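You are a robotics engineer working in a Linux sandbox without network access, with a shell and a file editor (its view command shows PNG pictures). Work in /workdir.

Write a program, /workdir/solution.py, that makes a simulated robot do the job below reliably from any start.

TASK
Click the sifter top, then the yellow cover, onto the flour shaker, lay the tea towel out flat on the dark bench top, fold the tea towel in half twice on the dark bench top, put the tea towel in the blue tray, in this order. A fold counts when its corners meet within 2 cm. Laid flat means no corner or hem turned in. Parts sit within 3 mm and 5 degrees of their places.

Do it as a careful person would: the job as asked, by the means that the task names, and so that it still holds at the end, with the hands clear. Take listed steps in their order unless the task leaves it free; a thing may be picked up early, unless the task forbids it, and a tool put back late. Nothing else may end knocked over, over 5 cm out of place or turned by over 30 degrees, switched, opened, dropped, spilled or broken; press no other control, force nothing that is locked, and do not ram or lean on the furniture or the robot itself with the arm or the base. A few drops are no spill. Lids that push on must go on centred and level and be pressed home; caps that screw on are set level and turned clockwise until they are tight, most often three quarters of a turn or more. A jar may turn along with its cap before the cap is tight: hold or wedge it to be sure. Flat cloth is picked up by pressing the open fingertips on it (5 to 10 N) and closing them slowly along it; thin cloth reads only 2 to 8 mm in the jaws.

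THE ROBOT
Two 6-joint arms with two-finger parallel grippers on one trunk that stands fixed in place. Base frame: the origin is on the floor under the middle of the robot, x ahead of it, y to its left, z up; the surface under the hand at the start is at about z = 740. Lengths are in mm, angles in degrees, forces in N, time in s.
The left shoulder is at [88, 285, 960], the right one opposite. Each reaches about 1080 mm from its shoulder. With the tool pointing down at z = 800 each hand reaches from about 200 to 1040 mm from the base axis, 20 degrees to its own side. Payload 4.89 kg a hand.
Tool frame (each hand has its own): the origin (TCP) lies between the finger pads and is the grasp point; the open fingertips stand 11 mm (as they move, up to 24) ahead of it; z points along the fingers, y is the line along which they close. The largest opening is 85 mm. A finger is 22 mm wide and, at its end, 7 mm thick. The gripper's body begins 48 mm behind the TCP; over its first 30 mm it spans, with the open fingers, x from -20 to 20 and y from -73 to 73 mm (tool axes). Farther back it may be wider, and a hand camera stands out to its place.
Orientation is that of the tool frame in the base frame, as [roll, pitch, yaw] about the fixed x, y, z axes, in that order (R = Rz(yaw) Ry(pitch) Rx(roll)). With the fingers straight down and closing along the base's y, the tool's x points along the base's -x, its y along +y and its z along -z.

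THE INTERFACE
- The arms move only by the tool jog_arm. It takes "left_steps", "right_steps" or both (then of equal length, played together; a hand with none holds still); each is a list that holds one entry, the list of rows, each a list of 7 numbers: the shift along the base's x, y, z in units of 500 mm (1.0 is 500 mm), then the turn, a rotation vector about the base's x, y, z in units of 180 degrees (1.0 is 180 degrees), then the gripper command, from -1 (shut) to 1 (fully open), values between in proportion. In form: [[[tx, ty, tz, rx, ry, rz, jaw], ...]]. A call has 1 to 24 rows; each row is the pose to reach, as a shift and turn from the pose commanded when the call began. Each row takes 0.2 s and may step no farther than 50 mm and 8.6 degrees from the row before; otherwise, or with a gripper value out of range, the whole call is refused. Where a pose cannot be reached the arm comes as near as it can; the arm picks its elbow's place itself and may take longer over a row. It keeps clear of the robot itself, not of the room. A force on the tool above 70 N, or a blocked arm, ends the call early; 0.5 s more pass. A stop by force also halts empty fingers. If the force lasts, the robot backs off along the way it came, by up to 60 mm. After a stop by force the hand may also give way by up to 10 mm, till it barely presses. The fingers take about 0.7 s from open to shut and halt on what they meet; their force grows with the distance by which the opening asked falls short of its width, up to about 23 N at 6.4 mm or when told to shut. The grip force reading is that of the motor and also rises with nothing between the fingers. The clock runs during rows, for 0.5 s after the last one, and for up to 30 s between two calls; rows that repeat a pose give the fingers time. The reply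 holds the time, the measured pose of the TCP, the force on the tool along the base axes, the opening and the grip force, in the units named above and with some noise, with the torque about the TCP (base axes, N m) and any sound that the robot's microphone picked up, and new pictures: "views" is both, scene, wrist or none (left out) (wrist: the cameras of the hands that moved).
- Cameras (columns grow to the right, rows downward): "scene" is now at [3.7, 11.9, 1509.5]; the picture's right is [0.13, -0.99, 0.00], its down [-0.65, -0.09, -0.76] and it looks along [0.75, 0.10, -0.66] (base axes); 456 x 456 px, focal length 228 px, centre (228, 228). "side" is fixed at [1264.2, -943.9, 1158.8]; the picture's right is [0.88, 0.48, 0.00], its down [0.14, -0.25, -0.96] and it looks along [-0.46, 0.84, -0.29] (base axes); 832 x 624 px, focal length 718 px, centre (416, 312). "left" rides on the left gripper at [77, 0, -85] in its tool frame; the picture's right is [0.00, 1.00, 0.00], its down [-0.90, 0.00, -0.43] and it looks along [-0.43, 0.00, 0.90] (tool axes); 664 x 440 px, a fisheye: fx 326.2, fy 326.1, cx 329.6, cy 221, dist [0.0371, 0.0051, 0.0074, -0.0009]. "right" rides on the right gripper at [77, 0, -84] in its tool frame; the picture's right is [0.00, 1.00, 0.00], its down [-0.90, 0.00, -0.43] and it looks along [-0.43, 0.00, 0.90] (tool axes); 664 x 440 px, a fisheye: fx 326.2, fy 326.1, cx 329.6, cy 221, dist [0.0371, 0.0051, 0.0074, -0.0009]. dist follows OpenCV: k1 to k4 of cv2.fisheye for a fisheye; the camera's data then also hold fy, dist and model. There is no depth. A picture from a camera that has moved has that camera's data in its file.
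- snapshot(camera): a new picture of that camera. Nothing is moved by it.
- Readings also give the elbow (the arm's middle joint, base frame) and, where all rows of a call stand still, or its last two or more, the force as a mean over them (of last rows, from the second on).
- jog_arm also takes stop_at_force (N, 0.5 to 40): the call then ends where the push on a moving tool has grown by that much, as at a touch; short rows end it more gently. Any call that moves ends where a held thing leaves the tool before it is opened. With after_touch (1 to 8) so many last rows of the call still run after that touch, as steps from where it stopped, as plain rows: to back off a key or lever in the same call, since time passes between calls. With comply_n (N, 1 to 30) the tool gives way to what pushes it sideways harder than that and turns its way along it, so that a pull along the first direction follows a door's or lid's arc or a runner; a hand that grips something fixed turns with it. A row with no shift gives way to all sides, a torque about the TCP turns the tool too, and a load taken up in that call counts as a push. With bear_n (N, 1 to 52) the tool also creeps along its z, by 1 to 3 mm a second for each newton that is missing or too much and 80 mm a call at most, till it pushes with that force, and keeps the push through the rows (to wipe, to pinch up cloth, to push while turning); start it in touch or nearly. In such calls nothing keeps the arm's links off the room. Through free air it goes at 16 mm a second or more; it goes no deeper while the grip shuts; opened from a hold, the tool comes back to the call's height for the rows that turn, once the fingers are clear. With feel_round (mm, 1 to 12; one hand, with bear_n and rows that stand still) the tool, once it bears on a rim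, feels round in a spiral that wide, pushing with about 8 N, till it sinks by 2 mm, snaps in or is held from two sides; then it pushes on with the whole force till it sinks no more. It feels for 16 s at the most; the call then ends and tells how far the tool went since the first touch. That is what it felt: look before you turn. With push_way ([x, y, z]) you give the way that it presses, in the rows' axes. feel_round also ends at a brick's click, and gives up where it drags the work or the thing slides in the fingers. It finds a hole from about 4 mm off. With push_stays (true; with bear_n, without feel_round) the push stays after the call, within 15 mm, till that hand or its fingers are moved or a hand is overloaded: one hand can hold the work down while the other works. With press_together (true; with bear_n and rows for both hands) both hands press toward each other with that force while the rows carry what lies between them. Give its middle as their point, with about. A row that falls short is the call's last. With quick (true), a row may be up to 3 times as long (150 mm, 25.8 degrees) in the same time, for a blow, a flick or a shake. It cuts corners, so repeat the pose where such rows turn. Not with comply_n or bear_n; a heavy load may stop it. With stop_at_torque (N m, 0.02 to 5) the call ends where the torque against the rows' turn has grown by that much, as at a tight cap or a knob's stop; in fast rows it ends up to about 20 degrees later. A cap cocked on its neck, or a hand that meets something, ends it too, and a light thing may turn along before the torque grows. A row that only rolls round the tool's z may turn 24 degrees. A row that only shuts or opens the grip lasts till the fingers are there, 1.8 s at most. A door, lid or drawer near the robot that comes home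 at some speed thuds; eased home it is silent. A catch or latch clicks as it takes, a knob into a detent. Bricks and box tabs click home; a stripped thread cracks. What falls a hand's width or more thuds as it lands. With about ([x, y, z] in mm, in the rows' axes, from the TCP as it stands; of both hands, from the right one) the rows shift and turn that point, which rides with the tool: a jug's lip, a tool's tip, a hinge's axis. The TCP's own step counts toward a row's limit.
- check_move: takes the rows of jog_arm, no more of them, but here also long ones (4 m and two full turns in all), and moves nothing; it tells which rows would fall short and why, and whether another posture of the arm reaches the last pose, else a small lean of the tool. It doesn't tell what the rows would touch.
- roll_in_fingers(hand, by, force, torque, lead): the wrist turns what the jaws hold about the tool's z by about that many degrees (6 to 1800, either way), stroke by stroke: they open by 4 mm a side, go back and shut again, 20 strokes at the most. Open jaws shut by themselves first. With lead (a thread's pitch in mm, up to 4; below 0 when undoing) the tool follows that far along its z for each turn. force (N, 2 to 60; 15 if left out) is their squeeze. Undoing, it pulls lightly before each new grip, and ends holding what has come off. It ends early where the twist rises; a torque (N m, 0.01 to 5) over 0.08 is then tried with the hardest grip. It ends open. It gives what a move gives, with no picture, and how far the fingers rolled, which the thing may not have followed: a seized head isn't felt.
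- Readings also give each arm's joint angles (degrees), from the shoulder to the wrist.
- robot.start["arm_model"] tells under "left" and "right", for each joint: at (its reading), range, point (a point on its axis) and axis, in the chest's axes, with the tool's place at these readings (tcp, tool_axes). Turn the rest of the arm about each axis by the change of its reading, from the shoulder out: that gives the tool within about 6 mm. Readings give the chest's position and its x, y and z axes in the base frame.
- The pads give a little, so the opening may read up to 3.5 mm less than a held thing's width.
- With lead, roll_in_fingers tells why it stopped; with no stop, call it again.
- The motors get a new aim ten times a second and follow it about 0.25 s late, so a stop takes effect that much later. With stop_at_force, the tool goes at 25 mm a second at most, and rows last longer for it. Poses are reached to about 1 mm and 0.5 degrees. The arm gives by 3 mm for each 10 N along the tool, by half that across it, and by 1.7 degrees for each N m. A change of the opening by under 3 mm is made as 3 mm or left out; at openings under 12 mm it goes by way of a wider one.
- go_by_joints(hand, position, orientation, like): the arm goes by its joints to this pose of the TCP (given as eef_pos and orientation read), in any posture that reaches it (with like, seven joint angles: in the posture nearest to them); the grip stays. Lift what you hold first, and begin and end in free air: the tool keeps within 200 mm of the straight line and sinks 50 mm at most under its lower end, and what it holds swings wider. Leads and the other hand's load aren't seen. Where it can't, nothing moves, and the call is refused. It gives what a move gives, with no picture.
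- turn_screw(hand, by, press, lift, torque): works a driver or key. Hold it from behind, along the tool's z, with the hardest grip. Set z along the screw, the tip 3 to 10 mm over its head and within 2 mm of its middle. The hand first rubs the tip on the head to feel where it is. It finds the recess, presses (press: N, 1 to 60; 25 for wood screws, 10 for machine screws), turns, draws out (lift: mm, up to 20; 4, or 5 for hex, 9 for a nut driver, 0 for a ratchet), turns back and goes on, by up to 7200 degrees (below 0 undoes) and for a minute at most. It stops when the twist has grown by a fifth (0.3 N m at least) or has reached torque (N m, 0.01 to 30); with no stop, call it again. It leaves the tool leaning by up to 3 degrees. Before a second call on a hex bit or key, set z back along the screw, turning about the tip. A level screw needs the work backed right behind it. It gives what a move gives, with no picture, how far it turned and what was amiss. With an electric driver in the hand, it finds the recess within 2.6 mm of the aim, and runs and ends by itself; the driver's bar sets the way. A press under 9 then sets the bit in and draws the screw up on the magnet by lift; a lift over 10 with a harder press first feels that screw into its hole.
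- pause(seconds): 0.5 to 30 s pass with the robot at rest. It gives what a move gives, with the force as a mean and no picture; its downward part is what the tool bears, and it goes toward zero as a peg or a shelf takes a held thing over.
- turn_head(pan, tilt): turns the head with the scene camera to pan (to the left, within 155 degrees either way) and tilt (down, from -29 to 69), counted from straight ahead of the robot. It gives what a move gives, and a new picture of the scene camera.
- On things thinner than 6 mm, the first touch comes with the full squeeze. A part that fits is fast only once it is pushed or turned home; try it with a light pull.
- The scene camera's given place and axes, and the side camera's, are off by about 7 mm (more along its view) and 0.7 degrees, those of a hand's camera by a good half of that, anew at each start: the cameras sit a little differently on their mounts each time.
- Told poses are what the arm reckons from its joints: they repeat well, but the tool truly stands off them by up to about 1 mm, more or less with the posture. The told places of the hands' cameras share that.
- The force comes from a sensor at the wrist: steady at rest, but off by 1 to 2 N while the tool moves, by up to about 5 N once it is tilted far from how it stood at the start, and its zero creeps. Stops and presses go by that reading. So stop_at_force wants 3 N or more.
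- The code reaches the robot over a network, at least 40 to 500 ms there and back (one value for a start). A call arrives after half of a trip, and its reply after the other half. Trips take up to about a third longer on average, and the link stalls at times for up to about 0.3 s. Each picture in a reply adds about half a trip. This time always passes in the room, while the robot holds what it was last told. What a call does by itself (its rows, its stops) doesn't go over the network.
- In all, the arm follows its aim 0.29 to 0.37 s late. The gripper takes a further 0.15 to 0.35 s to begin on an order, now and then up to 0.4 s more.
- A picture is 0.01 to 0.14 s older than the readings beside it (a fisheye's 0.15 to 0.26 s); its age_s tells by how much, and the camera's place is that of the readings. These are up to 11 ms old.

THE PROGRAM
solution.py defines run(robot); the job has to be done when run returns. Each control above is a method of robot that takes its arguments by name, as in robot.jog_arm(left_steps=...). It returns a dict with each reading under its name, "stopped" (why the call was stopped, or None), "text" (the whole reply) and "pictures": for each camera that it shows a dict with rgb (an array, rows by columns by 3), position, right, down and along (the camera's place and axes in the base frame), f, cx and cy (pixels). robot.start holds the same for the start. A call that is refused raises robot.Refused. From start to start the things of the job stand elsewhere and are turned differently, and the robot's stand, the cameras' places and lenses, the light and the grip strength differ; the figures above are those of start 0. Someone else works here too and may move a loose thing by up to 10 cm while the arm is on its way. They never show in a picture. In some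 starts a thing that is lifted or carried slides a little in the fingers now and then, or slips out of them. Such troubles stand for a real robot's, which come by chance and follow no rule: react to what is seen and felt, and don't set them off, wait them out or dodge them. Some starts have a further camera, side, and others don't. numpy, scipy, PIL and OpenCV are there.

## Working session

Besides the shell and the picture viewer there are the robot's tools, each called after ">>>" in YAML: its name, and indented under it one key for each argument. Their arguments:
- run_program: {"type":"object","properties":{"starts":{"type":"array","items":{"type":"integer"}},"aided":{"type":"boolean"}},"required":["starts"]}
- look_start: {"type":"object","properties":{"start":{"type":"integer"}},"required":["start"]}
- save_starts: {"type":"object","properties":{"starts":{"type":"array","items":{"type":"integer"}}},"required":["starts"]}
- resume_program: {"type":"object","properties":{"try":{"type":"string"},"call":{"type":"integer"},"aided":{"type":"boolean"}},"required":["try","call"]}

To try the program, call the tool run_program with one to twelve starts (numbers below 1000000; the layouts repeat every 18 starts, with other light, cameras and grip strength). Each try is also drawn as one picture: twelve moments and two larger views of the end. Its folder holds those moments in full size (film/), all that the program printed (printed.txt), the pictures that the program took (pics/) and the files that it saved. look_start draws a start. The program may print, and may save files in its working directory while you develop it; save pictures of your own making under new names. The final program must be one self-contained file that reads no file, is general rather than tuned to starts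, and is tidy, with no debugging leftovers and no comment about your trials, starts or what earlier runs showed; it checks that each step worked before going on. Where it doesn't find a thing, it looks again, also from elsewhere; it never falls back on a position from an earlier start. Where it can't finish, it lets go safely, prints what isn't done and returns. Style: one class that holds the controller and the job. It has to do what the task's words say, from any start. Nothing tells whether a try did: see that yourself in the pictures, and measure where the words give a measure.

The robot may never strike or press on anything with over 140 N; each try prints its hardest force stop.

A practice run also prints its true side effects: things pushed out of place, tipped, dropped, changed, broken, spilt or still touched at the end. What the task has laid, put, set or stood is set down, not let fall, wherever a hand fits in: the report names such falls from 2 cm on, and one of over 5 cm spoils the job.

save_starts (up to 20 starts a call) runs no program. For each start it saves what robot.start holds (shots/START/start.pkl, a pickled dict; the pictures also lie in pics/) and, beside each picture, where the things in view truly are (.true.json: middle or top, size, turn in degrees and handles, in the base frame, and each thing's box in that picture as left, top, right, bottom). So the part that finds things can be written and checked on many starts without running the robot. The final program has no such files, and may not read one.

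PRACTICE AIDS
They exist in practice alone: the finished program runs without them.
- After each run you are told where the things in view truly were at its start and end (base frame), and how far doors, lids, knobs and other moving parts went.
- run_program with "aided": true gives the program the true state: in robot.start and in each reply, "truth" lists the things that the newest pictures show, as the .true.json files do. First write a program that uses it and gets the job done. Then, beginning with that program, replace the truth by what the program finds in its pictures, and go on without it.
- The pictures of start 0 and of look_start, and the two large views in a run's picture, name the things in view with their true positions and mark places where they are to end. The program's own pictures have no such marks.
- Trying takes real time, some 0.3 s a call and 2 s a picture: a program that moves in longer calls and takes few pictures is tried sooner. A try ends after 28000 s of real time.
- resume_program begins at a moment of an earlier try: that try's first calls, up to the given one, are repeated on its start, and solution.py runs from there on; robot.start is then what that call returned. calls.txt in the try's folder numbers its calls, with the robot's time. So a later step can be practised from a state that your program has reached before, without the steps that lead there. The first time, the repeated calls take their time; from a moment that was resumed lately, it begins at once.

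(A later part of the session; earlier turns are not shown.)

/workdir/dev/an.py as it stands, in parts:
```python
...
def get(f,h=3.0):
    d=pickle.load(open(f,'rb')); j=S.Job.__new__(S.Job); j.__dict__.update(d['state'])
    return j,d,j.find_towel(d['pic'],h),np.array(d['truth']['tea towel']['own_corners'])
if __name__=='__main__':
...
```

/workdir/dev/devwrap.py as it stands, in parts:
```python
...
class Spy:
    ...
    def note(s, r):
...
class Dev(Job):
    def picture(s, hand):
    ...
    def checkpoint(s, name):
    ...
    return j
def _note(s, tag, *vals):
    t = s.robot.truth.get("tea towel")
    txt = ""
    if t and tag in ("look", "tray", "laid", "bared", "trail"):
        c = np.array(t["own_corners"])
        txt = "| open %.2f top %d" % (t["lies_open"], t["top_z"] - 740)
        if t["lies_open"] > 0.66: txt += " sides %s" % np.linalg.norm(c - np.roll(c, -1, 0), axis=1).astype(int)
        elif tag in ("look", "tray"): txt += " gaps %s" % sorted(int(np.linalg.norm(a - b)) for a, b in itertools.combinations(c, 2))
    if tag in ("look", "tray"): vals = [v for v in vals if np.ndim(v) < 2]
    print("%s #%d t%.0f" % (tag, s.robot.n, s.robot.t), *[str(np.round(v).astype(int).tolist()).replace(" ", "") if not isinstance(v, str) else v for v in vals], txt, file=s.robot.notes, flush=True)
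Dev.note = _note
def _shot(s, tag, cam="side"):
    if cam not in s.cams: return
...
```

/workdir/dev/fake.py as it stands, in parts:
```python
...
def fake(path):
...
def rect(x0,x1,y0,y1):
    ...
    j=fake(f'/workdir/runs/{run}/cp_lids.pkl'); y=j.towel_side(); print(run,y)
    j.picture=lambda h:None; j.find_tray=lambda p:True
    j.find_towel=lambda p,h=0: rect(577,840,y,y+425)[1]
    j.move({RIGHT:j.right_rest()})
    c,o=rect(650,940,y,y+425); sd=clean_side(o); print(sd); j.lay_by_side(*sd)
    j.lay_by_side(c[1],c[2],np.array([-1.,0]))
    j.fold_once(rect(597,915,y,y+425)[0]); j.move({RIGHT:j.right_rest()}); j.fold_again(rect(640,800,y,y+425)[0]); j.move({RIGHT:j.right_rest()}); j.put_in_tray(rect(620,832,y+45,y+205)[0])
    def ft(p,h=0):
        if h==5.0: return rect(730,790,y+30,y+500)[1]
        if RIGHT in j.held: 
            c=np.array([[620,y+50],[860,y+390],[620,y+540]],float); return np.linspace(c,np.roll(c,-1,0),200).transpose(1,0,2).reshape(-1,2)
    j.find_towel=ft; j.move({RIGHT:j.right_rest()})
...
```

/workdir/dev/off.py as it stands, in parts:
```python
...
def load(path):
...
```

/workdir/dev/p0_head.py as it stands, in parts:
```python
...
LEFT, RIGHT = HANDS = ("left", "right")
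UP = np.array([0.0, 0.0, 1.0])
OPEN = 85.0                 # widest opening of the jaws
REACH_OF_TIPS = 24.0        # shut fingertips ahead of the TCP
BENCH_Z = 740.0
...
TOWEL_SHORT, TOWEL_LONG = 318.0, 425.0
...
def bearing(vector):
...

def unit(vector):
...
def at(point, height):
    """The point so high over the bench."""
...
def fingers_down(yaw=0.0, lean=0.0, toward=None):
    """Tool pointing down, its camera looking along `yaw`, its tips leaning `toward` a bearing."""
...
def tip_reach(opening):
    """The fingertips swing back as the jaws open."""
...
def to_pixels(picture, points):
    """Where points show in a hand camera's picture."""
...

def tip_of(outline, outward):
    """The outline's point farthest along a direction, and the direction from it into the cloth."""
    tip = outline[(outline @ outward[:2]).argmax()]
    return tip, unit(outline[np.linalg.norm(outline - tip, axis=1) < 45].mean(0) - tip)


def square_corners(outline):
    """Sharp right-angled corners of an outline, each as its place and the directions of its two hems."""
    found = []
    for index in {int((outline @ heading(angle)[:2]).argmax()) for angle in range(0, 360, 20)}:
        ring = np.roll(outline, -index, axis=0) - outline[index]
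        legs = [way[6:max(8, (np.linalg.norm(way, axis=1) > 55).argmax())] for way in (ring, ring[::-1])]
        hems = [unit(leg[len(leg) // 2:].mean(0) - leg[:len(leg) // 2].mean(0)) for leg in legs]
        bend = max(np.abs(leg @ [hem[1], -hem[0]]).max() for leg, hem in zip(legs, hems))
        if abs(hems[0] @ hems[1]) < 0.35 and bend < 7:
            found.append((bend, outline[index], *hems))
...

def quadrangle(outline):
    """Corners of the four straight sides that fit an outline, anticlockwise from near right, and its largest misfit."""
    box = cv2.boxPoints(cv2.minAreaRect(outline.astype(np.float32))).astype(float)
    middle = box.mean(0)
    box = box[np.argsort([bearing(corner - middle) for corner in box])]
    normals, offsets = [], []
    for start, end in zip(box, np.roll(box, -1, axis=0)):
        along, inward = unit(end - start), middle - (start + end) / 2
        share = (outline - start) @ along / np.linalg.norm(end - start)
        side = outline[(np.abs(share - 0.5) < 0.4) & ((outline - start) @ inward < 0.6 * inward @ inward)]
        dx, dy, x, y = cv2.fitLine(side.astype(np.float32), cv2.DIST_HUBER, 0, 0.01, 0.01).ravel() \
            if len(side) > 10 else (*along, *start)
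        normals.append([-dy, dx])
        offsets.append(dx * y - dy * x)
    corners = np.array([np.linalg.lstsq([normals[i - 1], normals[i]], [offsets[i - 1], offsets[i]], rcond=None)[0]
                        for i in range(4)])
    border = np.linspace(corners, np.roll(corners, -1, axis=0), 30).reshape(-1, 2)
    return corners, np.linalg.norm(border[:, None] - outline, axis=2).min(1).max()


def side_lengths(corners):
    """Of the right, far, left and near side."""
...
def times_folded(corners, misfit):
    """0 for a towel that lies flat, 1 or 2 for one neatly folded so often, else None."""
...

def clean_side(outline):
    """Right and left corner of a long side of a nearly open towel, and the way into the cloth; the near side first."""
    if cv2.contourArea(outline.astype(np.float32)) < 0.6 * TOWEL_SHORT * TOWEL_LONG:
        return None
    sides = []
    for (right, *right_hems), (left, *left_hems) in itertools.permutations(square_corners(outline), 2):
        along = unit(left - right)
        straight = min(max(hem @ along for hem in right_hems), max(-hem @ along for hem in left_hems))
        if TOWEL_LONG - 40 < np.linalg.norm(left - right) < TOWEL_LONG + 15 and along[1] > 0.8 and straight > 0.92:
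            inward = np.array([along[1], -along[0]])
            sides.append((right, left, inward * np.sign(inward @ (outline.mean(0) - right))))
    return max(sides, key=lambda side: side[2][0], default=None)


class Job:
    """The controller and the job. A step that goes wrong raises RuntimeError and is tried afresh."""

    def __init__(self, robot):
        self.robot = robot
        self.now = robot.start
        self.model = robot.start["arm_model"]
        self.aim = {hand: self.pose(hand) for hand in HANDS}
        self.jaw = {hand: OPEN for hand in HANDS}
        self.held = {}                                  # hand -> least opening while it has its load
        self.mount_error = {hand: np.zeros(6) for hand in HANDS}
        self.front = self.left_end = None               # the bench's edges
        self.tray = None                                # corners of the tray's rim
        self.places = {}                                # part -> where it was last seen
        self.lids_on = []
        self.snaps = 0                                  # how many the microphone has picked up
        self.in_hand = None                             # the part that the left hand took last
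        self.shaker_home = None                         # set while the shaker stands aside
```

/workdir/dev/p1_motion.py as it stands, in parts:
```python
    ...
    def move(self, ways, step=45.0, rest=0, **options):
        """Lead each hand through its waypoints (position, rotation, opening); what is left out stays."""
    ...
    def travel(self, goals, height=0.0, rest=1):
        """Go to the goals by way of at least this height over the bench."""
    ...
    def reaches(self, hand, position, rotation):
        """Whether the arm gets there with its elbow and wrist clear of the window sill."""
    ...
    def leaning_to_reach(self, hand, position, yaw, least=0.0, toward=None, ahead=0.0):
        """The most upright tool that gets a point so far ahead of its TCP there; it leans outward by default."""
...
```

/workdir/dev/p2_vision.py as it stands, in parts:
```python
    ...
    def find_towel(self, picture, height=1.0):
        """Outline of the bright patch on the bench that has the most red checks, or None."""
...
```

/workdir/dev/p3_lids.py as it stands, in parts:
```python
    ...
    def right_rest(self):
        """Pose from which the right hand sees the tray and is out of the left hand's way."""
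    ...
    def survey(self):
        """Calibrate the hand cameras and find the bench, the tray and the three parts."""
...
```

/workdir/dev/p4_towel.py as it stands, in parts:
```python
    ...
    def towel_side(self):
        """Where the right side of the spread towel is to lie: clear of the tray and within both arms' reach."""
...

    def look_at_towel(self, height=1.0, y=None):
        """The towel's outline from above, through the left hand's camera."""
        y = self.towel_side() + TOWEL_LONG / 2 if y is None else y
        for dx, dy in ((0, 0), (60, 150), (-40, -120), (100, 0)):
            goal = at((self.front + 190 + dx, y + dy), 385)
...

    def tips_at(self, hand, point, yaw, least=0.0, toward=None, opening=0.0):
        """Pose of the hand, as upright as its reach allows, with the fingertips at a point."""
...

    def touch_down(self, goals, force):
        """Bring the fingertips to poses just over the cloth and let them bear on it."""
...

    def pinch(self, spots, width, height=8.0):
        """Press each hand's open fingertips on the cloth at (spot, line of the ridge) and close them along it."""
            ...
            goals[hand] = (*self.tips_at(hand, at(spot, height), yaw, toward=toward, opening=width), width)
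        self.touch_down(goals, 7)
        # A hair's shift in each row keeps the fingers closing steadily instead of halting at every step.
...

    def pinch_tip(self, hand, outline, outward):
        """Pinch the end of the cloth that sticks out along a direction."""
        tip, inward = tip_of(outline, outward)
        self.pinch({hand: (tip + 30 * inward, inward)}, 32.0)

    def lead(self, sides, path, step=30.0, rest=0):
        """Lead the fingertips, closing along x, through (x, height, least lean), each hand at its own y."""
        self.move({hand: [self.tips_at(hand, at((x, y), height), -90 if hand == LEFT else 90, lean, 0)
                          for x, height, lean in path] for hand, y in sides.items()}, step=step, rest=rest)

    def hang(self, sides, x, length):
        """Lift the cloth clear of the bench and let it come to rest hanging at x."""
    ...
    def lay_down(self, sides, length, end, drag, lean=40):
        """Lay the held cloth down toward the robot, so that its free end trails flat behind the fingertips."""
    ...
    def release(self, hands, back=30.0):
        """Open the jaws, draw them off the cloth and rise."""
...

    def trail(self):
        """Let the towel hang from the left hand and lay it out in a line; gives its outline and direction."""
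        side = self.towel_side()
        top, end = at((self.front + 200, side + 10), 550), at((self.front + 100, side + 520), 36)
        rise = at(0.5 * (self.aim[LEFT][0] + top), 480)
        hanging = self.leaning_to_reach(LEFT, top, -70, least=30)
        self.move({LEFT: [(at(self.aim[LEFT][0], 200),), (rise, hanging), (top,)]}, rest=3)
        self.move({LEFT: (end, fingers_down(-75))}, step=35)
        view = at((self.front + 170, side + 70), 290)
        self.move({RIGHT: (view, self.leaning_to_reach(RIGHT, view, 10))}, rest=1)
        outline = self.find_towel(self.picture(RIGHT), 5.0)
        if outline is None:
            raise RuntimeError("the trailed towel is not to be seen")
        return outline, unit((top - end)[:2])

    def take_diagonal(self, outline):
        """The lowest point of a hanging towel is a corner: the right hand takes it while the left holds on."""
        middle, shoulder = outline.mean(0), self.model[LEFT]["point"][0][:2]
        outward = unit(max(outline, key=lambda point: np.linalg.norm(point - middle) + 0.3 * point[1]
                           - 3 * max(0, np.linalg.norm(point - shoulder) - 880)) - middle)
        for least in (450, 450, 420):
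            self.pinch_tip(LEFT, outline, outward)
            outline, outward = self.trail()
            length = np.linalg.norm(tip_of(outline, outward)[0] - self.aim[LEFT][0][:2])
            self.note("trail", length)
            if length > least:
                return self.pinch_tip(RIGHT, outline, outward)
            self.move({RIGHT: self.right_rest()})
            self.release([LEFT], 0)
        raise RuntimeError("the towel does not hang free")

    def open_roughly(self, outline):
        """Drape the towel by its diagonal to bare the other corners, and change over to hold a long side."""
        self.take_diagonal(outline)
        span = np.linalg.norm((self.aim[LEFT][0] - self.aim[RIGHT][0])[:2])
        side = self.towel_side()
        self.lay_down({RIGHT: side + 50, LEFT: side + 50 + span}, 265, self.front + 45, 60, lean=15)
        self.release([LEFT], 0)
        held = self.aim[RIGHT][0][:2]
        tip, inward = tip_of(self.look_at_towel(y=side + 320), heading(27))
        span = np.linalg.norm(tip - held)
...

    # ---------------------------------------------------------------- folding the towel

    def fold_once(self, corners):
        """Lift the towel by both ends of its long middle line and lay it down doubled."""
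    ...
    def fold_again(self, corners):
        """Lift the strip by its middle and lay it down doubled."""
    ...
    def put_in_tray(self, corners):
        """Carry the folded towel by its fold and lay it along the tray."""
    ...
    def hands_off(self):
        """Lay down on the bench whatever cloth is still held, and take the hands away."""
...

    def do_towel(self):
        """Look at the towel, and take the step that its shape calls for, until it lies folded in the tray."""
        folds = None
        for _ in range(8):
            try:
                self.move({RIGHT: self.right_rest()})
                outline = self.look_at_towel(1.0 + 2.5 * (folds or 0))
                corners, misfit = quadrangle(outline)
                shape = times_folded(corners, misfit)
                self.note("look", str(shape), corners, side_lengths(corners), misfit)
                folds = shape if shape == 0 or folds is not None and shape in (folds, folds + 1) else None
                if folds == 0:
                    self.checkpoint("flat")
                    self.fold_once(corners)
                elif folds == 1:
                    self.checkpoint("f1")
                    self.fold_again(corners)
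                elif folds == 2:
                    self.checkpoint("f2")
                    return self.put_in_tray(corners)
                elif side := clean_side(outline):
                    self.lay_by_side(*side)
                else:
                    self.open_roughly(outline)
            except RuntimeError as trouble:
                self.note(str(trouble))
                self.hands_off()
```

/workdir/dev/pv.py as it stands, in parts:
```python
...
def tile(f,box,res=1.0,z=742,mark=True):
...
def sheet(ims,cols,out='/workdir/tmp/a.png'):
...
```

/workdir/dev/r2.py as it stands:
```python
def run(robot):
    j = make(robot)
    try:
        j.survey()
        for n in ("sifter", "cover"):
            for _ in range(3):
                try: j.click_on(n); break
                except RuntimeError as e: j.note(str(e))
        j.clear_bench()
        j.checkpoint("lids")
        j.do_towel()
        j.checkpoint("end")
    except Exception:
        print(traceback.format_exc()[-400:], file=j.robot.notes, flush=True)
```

View /workdir/tmp/a.png

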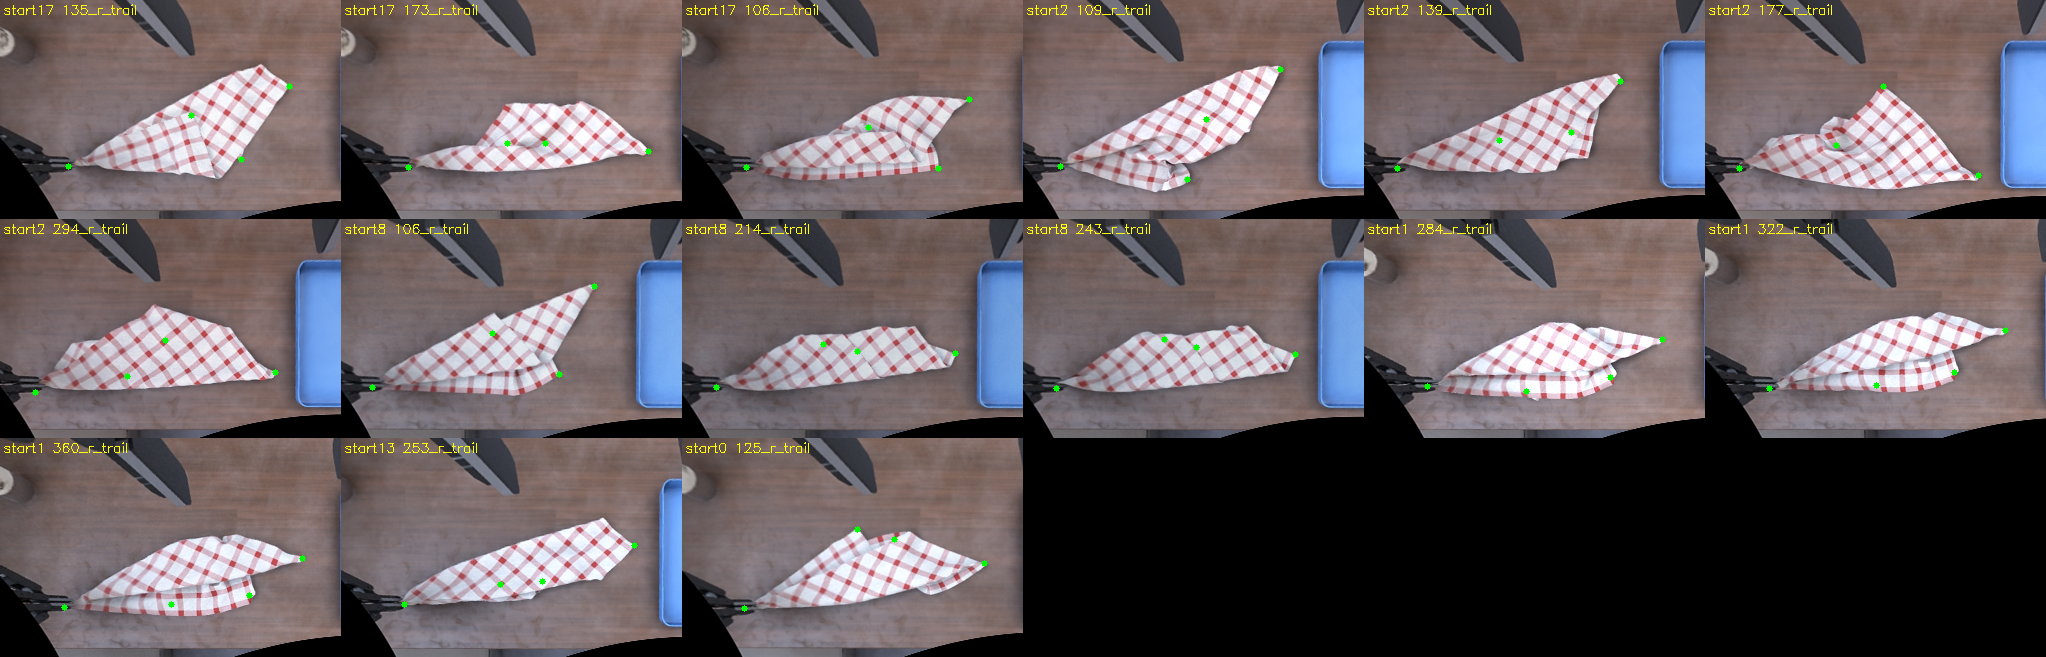

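```bash
cd /workdir/runs; ls 016_start17/*.jpg 016_start8/*.jpg 016_start1/*.jpg| xargs -n1 basename | tr '\n' ' '; cat > /workdir/dev/sh.py <<'E'
import sys,glob,cv2,numpy as np
cols=int(sys.argv[1]); x0,x1,y0,y1=[int(v) for v in sys.argv[2].split(',')]; sc=float(sys.argv[3])
fs=[f for a in sys.argv[4:] for f in sorted(glob.glob('/workdir/runs/'+a+'*.jpg'))]
ims=[]
for f in fs:
    im=cv2.resize(cv2.imread(f)[y0:y1,x0:x1],None,fx=sc,fy=sc,interpolation=cv2.INTER_AREA); cv2.putText(im,f.split('/')[-2][4:]+' '+f.split('/')[-1][:-4],(3,14),0,0.45,(0,255,255),1); ims.append(im)
while len(ims)%cols: ims.append(ims[0]*0)
cv2.imwrite('/workdir/tmp/b.png',np.vstack([np.hstack(ims[i:i+cols]) for i in range(0,len(ims),cols)]))
E
python3 /workdir/dev/sh.py 5 200,620,90,440 0.9 '016_start17/s07?_hang' '016_start17/s09?_hang' '016_start17/s15?_hang' '016_start8/s07?_hang' '016_start8/s09?_hang' '016_start8/s14?_hang' '016_start8/s19?_hang' '016_start1/s25?_hang' '016_start1/s26?_hang' '016_start2/s16?_hang'
```

```text
s254_hang.jpg s256_down.jpg s268_hang.jpg s270_away.jpg s292_hang.jpg s294_down.jpg s306_hang.jpg s308_away.jpg s330_hang.jpg s332_down.jpg s344_hang.jpg s346_away.jpg s368_hang.jpg s370_down.jpg s382_hang.jpg s384_away.jpg s076_hang.jpg s078_down.jpg s090_hang.jpg s092_away.jpg s114_hang.jpg s116_down.jpg s143_hang.jpg s145_down.jpg s157_hang.jpg s159_away.jpg s181_hang.jpg s183_down.jpg s195_hang.jpg s197_away.jpg s219_hang.jpg s221_down.jpg s233_hang.jpg s235_away.jpg s076_hang.jpg s078_down.jpg s090_hang.jpg s092_away.jpg s144_hang.jpg s146_down.jpg s193_hang.jpg s195_down.jpg s222_hang.jpg s224_down.jpg s251_hang.jpg 
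```

View /workdir/tmp/b.png

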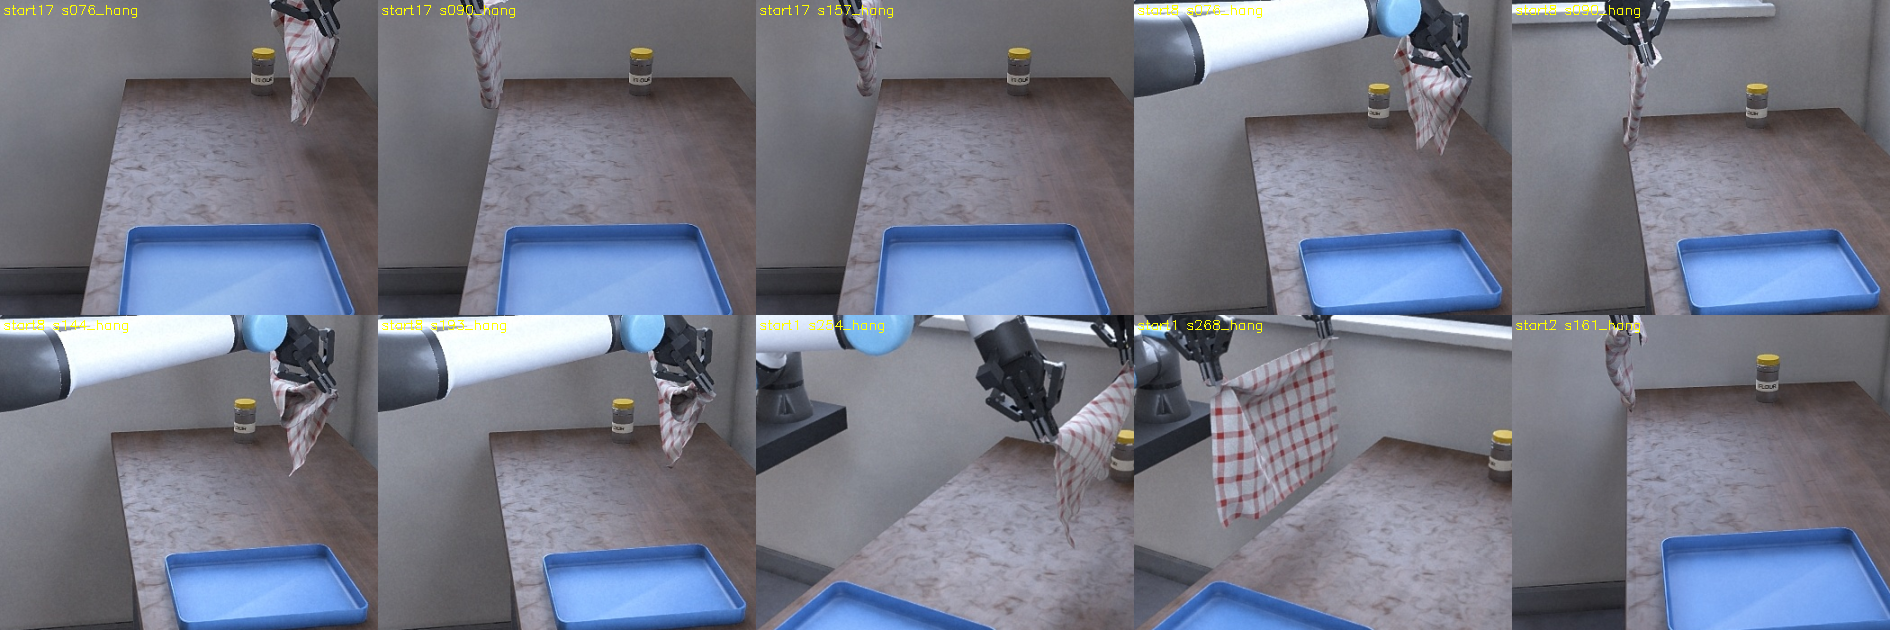

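```bash
cd /workdir/dev; python3 - <<'E'
p=open('/workdir/dev/p0_head.py').read()
a=p.index('def clean_side'); b=p.index('class Job:')
p=p[:a]+'''def weave_slant(picture, start, end, inward):
    """By how many degrees the checks just inside a line run askew to it."""
    along = np.linspace(start, end, int(np.linalg.norm(end - start) / 1.5))
    points = along[len(along) // 8:-len(along) // 8, None] + np.arange(8, 60, 1.5)[:, None] * inward
    pixels = to_pixels(picture, np.insert(points, 2, BENCH_Z + 3, axis=-1)).astype(np.float32)
    colours = cv2.remap(np.log(picture["rgb"].astype(np.float32) + 5), pixels[..., 0], pixels[..., 1], cv2.INTER_LINEAR)
    down, right = np.gradient(cv2.GaussianBlur(colours[..., 0] - colours[..., 1], (0, 0), 1.2))
    slope = (down + 1j * right)[3:-3, 3:-3]
    turns = [np.angle((part ** 4 / (np.abs(part) ** 3 + 1e-9)).sum(), deg=True) / 4 for part in np.array_split(slope, 3)]
    return np.abs(turns).mean()


def long_hems(picture, outline):
    """Long hems that lie on top and run across the bench, each as (flaw, right end, left end, way into the cloth)."""
    hull = cv2.approxPolyDP(cv2.convexHull(outline.astype(np.float32)), 5, True)[:, 0].astype(float)
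    hems = []
    for right, left in itertools.permutations(hull, 2):
        length, along = np.linalg.norm(left - right), unit(left - right)
        inward = np.array([along[1], -along[0]])
        inward *= np.sign(inward @ (outline.mean(0) - right))
        depths = (outline - right) @ inward
        if TOWEL_LONG - 85 < length < TOWEL_LONG + 20 and along[1] > 0.55 and depths.max() > 215 and depths.min() > -135:
            slant = weave_slant(picture, right, left, inward)
            if slant < 12:
                hems.append((slant + abs(length - TOWEL_LONG) / 12, right, left, inward))
    return hems


'''+p[b:]
open('/workdir/dev/p0_head.py','w').write(p)
E
./mk.sh p0_head.py p1_motion.py p2_vision.py p3_lids.py p4_towel.py devwrap.py r2.py
cat > an2.py <<'E'
from an import *
from pv import tile,sheet
box=(560,1040,-130,620); res=2.6
fs=[]
for f in sorted(glob.glob('/workdir/runs/01[36]_*/*_look_at_towel.pkl')):
    d=pickle.load(open(f,'rb'))
    if d['truth']['tea towel']['lies_open']>0.475: fs.append(f)
print(len(fs)); ims=[]
for f in fs[int(sys.argv[1]):int(sys.argv[2]):int(sys.argv[3])]:
    j,d,o,T=get(f); im=tile(f,box,res)
    if RIGHT in j.held: o=np.vstack([o,j.aim[RIGHT][0][:2]+[10,-20]])
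    H=sorted(long_hems(d['pic'],o),key=lambda h:h[0])
    px=lambda c:(int((box[3]-c[1])/res),int((box[1]-c[0])/res))
    for k,(fl,r,l,i) in list(enumerate(H))[::-1]:
        cv2.line(im,px(r),px(l),(255,0,0) if k==0 else (0,160,255),1+(k==0)); 
    cv2.putText(im,' '.join('%.0f'%h[0] for h in H),(3,30),0,0.45,(0,255,255),1)
    ims.append(im)
sheet(ims,7)
E
python3 an2.py 0 100 2
```

```text
ok
49
```

View /workdir/tmp/a.png

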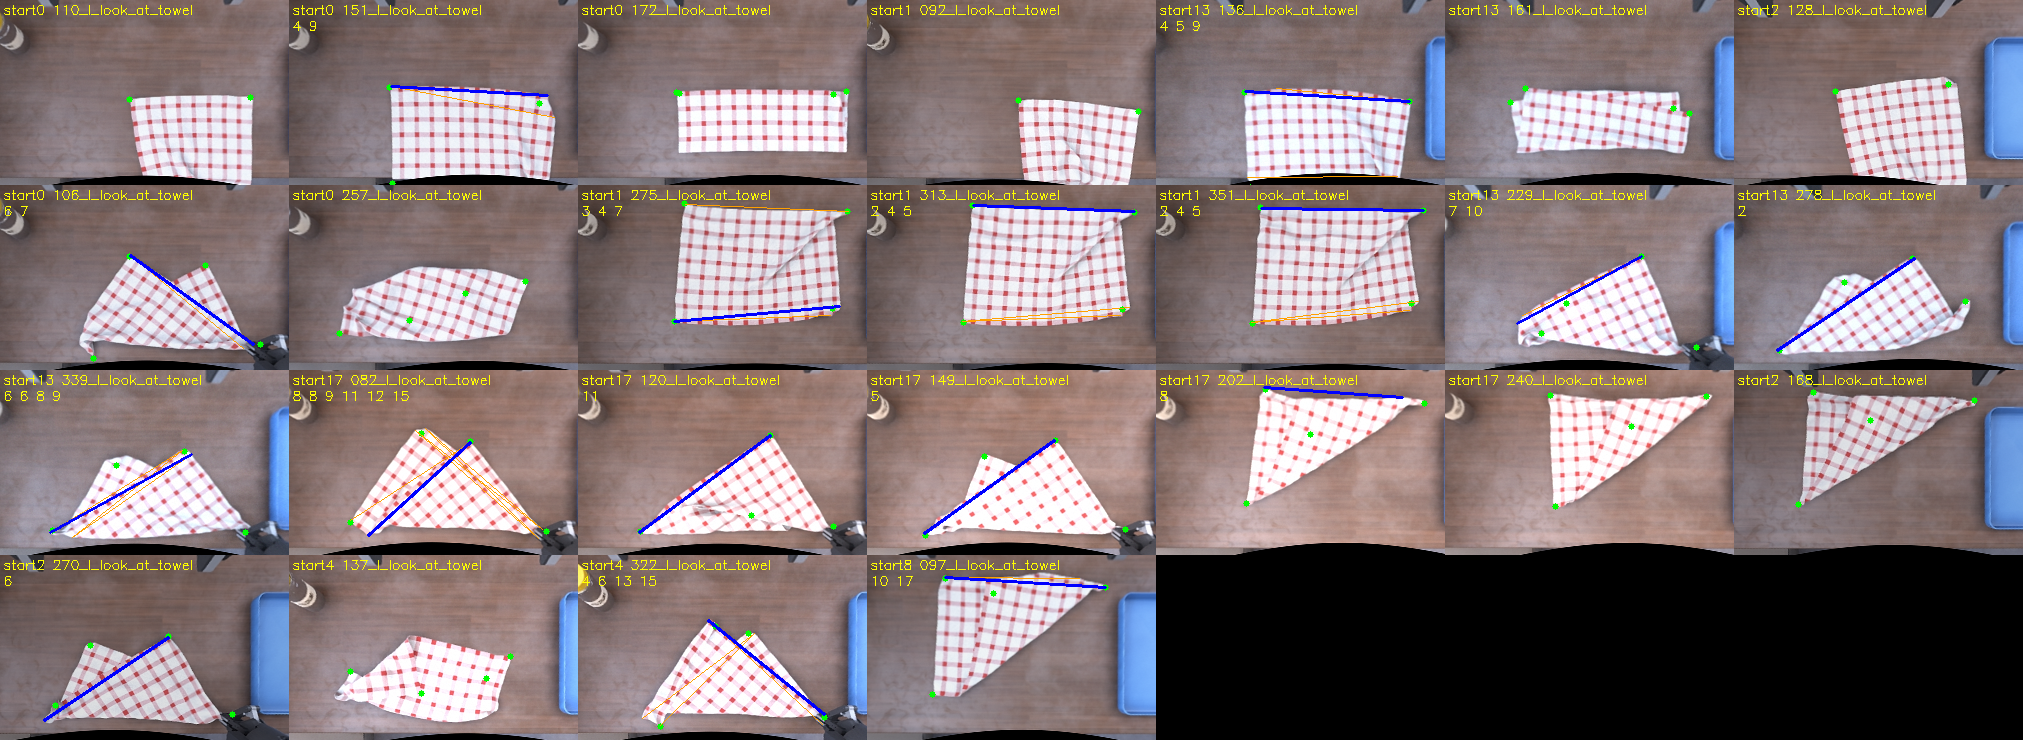

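```bash
cd /workdir/dev; python3 - <<'E'
p=open('/workdir/dev/p0_head.py').read()
a=p.index('def tip_of'); b=p.index('def quadrangle')
p=p[:a]+'''def tip_of(outline, outward):
    """The outline's point farthest along a direction, and the directions of the two edges that leave it."""
    index = (outline @ outward[:2]).argmax()
    ring = np.roll(outline, -index, axis=0) - outline[index]
    return outline[index], *(unit(way[(np.linalg.norm(way, axis=1) > 45).argmax()]) for way in (ring, ring[::-1]))


def spot_on_cloth(outline, corner, along, inward, margin=15.0):
    """The place nearest to a corner, a finger's width inside its hem, that has cloth all round it."""
    contour = outline.astype(np.float32)
    spots = [(a + abs(25 - b) / 2, corner + a * along + b * inward) for a in range(18, 90, 4) for b in range(1, 50, 4)]
    return min(spots, key=lambda spot: spot[0] + 10 * max(0, margin - cv2.pointPolygonTest(contour, spot[1], True)))[1]


'''+p[b:]
p=p.replace("return np.abs(turns).mean()","return 0.6 * np.abs(turns).mean() + 0.4 * np.ptp(turns)").replace("if slant < 12:","if slant < 11:")
open('/workdir/dev/p0_head.py','w').write(p)

p=open('/workdir/dev/p4_towel.py').read()
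def sub(a,b,new):
    global p
    i=p.index(a); k=p.index(b,i); p=p[:i]+new+p[k:]
sub('    def look_at_towel','    def tips_at','''    def look_at_towel(self, height=1.0):
        """A picture from above through the left hand's camera, and the towel's outline in it."""
        self.move({RIGHT: self.right_rest()})
        for dx, dy in ((0, 0), (60, 150), (-40, -120), (100, 0)):
            goal = at((self.front + 190 + dx, self.towel_side() + 250 + dy), 400)
            self.travel({LEFT: (goal, self.leaning_to_reach(LEFT, goal, 0), OPEN)}, 130)
            picture = self.picture(LEFT)
            outline = self.find_towel(picture, height)
            if outline is not None:
                return picture, outline
        raise RuntimeError("the towel is not to be seen")

''')
sub('    def pinch(self','        self.touch_down(goals, 7)','''    def pinching_pose(self, hand, point, ridge, width):
        """Both fingertips level at a point, closing across the ridge or, if that is out of reach, another way."""
        middle = -60 if hand == LEFT else 60
        for turn, lean in itertools.product((0, 20, -20, 90, 45, -45), (0, 6, -6, 12, -12, 18, -18, 25, -25, 32, -32, 38, -38)):
            rotation = fingers_down(middle + (bearing(ridge) + turn - middle + 90) % 180 - 90, lean)
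            position = point + 11 * abs(np.sin(np.radians(lean))) * UP - rotation.apply([0, 0, tip_reach(width)])
            if all(self.reaches(hand, position + lift * UP, rotation) for lift in (0, 95)):
                return position, rotation, width
        raise RuntimeError(f"the towel is out of the {hand} hand's reach")

    def pinch(self, spots, width, height=8.0):
        """Press each hand's open fingertips on the cloth at (spot, line of the ridge) and close them along it."""
        goals = {hand: self.pinching_pose(hand, at(spot, height), ridge, width) for hand, (spot, ridge) in spots.items()}
''')
sub('    def pinch_tip','    def lead','''    def pinch_tip(self, hand, outline, outward):
        """Pinch the end of the cloth that sticks out: a pointed one across, a flat corner along a hem."""
        tip, *edges = tip_of(outline, outward)
        if edges[0] @ edges[1] > 0.45:
            return self.pinch({hand: (tip + 30 * unit(sum(edges)), sum(edges))}, 32.0)
        along, other = sorted(edges, key=lambda edge: edge @ outward[:2])
        inward = unit(other - (other @ along) * along)
        self.pinch({hand: (spot_on_cloth(outline, tip, along, inward), along)}, 40.0)

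''')
sub('    def trail','    # ---------------------------------------------------------------- folding','''    def trail(self):
        """Let the towel hang from the left hand and draw it out in a line; gives its outline and direction."""
        side = self.towel_side()
        top, end = at((self.front + 230, side + 10), 550), at((self.front + 45, self.left_end - 140), 36)
        rise = at(0.5 * (self.aim[LEFT][0] + top), 480)
        hanging = self.leaning_to_reach(LEFT, top, -70, least=30)
        self.move({LEFT: [(at(self.aim[LEFT][0], 200),), (rise, hanging), (top,)]}, rest=3)
        self.move({LEFT: [(at(0.25 * top + 0.75 * end, 120), fingers_down(-75)), (end,)]}, step=35)
        view = at((self.front + 150, side + 130), 290)
        self.move({RIGHT: (view, self.leaning_to_reach(RIGHT, view, 10))}, rest=1)
        outline = self.find_towel(self.picture(RIGHT), 5.0)
        if outline is None:
            raise RuntimeError("the trailed towel is not to be seen")
        return outline, unit((top - end)[:2])

    def shake_out(self, outline):
        """The lowest point of a hanging towel is a corner. Held by two such, it drapes with a long hem on top."""
        middle, shoulder = outline.mean(0), self.model[LEFT]["point"][0][:2]
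        outward = unit(max(outline, key=lambda point: np.linalg.norm(point - middle) + 0.3 * point[1]
                           - 3 * max(0, np.linalg.norm(point - shoulder) - 880)) - middle)
        for least in (440, 425, 0):
            self.pinch_tip(LEFT, outline, outward)
            outline, outward = self.trail()
            length = np.linalg.norm(tip_of(outline, outward)[0] - self.aim[LEFT][0][:2])
            self.note("trail", length)
            if length > least:
                break
            self.move({RIGHT: self.right_rest()})
            self.release([LEFT], 0)
        self.pinch_tip(RIGHT, outline, outward)
        span = max(np.linalg.norm((self.aim[LEFT][0] - self.aim[RIGHT][0])[:2]), 260)
        side = self.towel_side() + 30
        self.lay_down({RIGHT: side, LEFT: side + span}, 280, self.front + 40, 70, lean=15)
        self.release(HANDS, 0)

    def lay_by_hem(self, outline, right, left, inward):
        """Take the towel by the ends of a long hem and lay it out afresh, the same face up."""
        along = unit(left - right)
        spots = {RIGHT: spot_on_cloth(outline, right, along, inward), LEFT: spot_on_cloth(outline, left, -along, inward)}
        self.pinch({hand: (spot, along) for hand, spot in spots.items()}, 44.0)
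        span = np.linalg.norm(spots[LEFT] - spots[RIGHT]) + np.clip(TOWEL_LONG - 3 - np.linalg.norm(left - right), -5, 8)
        middle = self.towel_side() + TOWEL_LONG / 2
        sides = {RIGHT: middle - span / 2, LEFT: middle + span / 2}
        if inward[0] > 0:
            self.lay_down(sides, 285, self.front + 5, 90, lean=25)
            self.release(HANDS, 20)
        else:
            self.hang(sides, self.front + 25, 330)
            self.lead(sides, [(self.front + 15, 300, 5), (self.front + 345, 40, 5), (self.front + 375, 12, 5)], step=25)
            self.shot("away")
            self.release(HANDS, -15)
        self.draw_flat(np.sign(inward[0]))

    def draw_flat(self, way):
        """Slide the towel by its far (+1) or near (-1) corners to its place; that draws the other hem out flat."""
        _, outline = self.look_at_towel()
        corners, _ = quadrangle(outline)
        right, left = corners[[1, 2] if way > 0 else [0, 3]]
        self.note("laid", np.linalg.norm(left - right))
        if abs(np.linalg.norm(left - right) - TOWEL_LONG) > 25:
            return
        edge = self.front + 20 + (TOWEL_SHORT if way > 0 else 0)
        goals, shifts = {}, {}
        for hand, corner, sign in ((RIGHT, right, 1), (LEFT, left, -1)):
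            start = spot_on_cloth(outline, corner, np.array([0, sign]), np.array([-way, 0]), 22)
            shifts[hand] = np.array([edge - corner[0], -2 * sign, 0])
            farthest = at(start, 8) + shifts[hand] * (way > 0)
            rotation = self.tips_at(hand, farthest, 90 * sign)[1]
            goals[hand] = (at(start, 8) - rotation.apply([0, 0, REACH_OF_TIPS]), rotation, 0)
        self.touch_down(goals, 6)
        self.move({hand: (self.aim[hand][0] + shifts[hand],) for hand in HANDS}, step=12)
        self.move({hand: (self.aim[hand][0] + 60 * UP,) for hand in HANDS})

''')
i=p.index('    def do_towel'); p=p[:i]+'''    def do_towel(self):
        """Look at the towel, and take the step that its shape calls for, until it lies folded in the tray."""
        folds, lays, way = None, 0, 0
        for _ in range(30):
            try:
                picture, outline = self.look_at_towel(1.0 + 2.5 * (folds or 0))
                corners, misfit = quadrangle(outline)
                shape = times_folded(corners, misfit)
                self.note("look", str(shape), side_lengths(corners), misfit)
                folds = shape if shape == 0 or folds is not None and shape in (folds, folds + 1) else None
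                hems = long_hems(picture, outline)
                if folds == 0:
                    self.checkpoint("flat")
                    self.fold_once(corners)
                elif folds == 1:
                    self.checkpoint("f1")
                    self.fold_again(corners)
                elif folds == 2:
                    self.checkpoint("f2")
                    return self.put_in_tray(corners)
                elif hems and lays < 5:
                    flaw, *hem = min(hems, key=lambda hem: hem[0] + 3 * way * np.sign(hem[3][0]))
                    lays, way = lays + 1, np.sign(hem[2][0])
                    self.note("hem", flaw, way)
                    self.lay_by_hem(outline, *hem)
                else:
                    lays, way = 0, 0
                    self.shake_out(outline)
            except RuntimeError as trouble:
                self.note(str(trouble))
                self.hands_off()


'''
open('/workdir/dev/p4_towel.py','w').write(p)

p=open('/workdir/dev/devwrap.py').read()
p=p.replace('''def _note(s, tag, *vals):
''','''LIMIT = [1e9]
def _note(s, tag, *vals):
''').replace('''txt, file=s.robot.notes, flush=True)
Dev.note''','''txt, file=s.robot.notes, flush=True)
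    if tag == "look" and s.robot.t > LIMIT[0] and vals[0] == "None": raise TimeoutError("limit")
Dev.note''')
open('/workdir/dev/devwrap.py','w').write(p)
p=open('/workdir/dev/r2.py').read().replace('    try:\n        j.survey()','    LIMIT[0] = 370\n    try:\n        j.survey()').replace('    except Exception:','    except TimeoutError: pass\n    except Exception:')
open('/workdir/dev/r2.py','w').write(p)
p=open('/workdir/dev/fake.py').read()
i=p.index("    j.picture=lambda"); p=p[:i]+'''    j.picture=lambda h:None; j.find_tray=lambda p:True
    j.move({RIGHT:j.right_rest()})
    c,o=rect(650,940,y,y+425); j.find_towel=lambda p,h=0: rect(577,840,y,y+425)[1]; j.lay_by_hem(o,c[0],c[3],np.array([1.,0]))
    c,o=rect(597,915,y,y+425); j.find_towel=lambda p,h=0: rect(677,1000,y,y+425)[1]; j.look_at_towel(); j.lay_by_hem(o,c[1],c[2],np.array([-1.,0]))
    j.look_at_towel();j.fold_once(rect(597,915,y,y+425)[0]); j.look_at_towel(); j.fold_again(rect(640,800,y,y+425)[0]); j.look_at_towel(); j.put_in_tray(rect(620,832,y+45,y+205)[0])
    j.find_towel=lambda p,h=0: rect(690,750,y+130,y+600)[1]; j.look_at_towel()
    j.shake_out(rect(780,900,y+100,y+300)[1]); j.look_at_towel()
    c=np.array([[615,y+10],[875,y+215],[615,y+540]],float); o=np.linspace(c,np.roll(c,-1,0),200).transpose(1,0,2).reshape(-1,2)
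    j.lay_by_hem(o,c[1],c[2],unit(c[0]-c[1])); j.held={LEFT:0.6}; j.hands_off()
'''
open('/workdir/dev/fake.py','w').write(p)
E
cat > nn.py <<'E'
import sys,glob,re
run=sys.argv[1]
for d in sorted(glob.glob(f'/workdir/runs/{run}_*'),key=lambda d:int(d.split('start')[1])):
    out=[]
    for l in open(d+'/notes.txt').read().splitlines():
        if l.startswith('CHECKPOINT'):
            w=l.split()
            if w[1]=='end': out.append('END '+w[4]+' r'+w[6])
            continue
        m=re.match(r'(.*?) #(\d+) t(\d+) ?(.*)',l)
        if not m: out.append(l.strip()[:90]); continue
        tag,n,t,rest=m.groups(); op=re.search(r'open ([\d.]+)',rest); val=rest.split('|')[0].strip()
        if tag=='pinch': continue
        if tag=='trail': out.append(f'T#{n}:{val}')
        elif tag=='laid': out.append(f'laid#{n}:{val}')
        elif tag=='hem': out.append('hem'+val.replace(' ',','))
        elif tag in('look','tray'):
            full=op and (float(op.group(1))>0.9 or not val.startswith('None') or (out and out[-1].startswith(('L0','L1'))))
            k='L'+val.split()[0].replace('None','') if tag=='look' else 'TRAY'
            out.append(f'{k}#{n}'+(f'({op.group(1)[1:] if op.group(1)<"1" else "1"}' if op else '(')+(' '+' '.join(val.split()[1 if tag=='look' else 0:])+re.sub(r'.*top (\d+)',r' h\1',rest).replace(', ',',').replace('sides ','').replace('gaps ','g') if full else '')+')')
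        else: out.append('!'+tag[:46]+'#'+n)
    print(d.split('start')[1]+':',' '.join(out))
E
./mk.sh p0_head.py p1_motion.py p2_vision.py p3_lids.py p4_towel.py devwrap.py r2.py; python3 fake.py; python3 nn.py 016 | cut -c1-200 | head -3
```

```text
ok
013_start0 -70.0
  short right [962. -50. 790.] ['lay_by_hem', 'release']
  short right [962. -50. 875.] ['lay_by_hem', 'release']
  short right [962. -50. 875.] ['lay_by_hem', 'release']
  short left [622. 558. 776.] ['shake_out', 'trail']
  short left [622. 558. 776.] ['shake_out', 'trail']
  short left [622. 558. 808.] ['shake_out', 'lay_down', 'hang']
  short left [622. 558. 840.] ['shake_out', 'lay_down', 'hang']
  short right [961. -37. 875.] ['lay_by_hem', 'release']
  short right [961. -37. 875.] ['lay_by_hem', 'release']
013_start2 -0.08497923242452998
  short right [958.  19. 789.] ['lay_by_hem', 'release']
  short right [958.  19. 874.] ['lay_by_hem', 'release']
  short right [958.  19. 874.] ['lay_by_hem', 'release']
  short right [956.  33. 874.] ['lay_by_hem', 'release']
  short right [956.  33. 874.] ['lay_by_hem', 'release']
0: L#59(.20) T#68:393 T#80:415 T#92:431 !bared#106 L#121(.90) T#130:398 T#142:393 !the pinch caught no cloth#150 L#155(.45) T#164:359 T#176:404 T#188:350 !the towel does not hang free#191 L#196(.34) T
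1: !the left hand lost its load#15 !the left hand lost its load#26 L#81(.19) T#90:418 T#102:280 T#114:441 !the pinch caught no cloth#119 L#125(.45) T#134:416 T#146:416 !the left hand lost its load#155
2: L#59(.17) T#68:433 T#80:386 T#92:385 !the towel does not hang free#95 L#100(.39) T#109:512 ![876.  79. 748.] is out of the right hand's re#109 L#115(.45) T#124:462 ![822. 111. 748.] is out of the r
```

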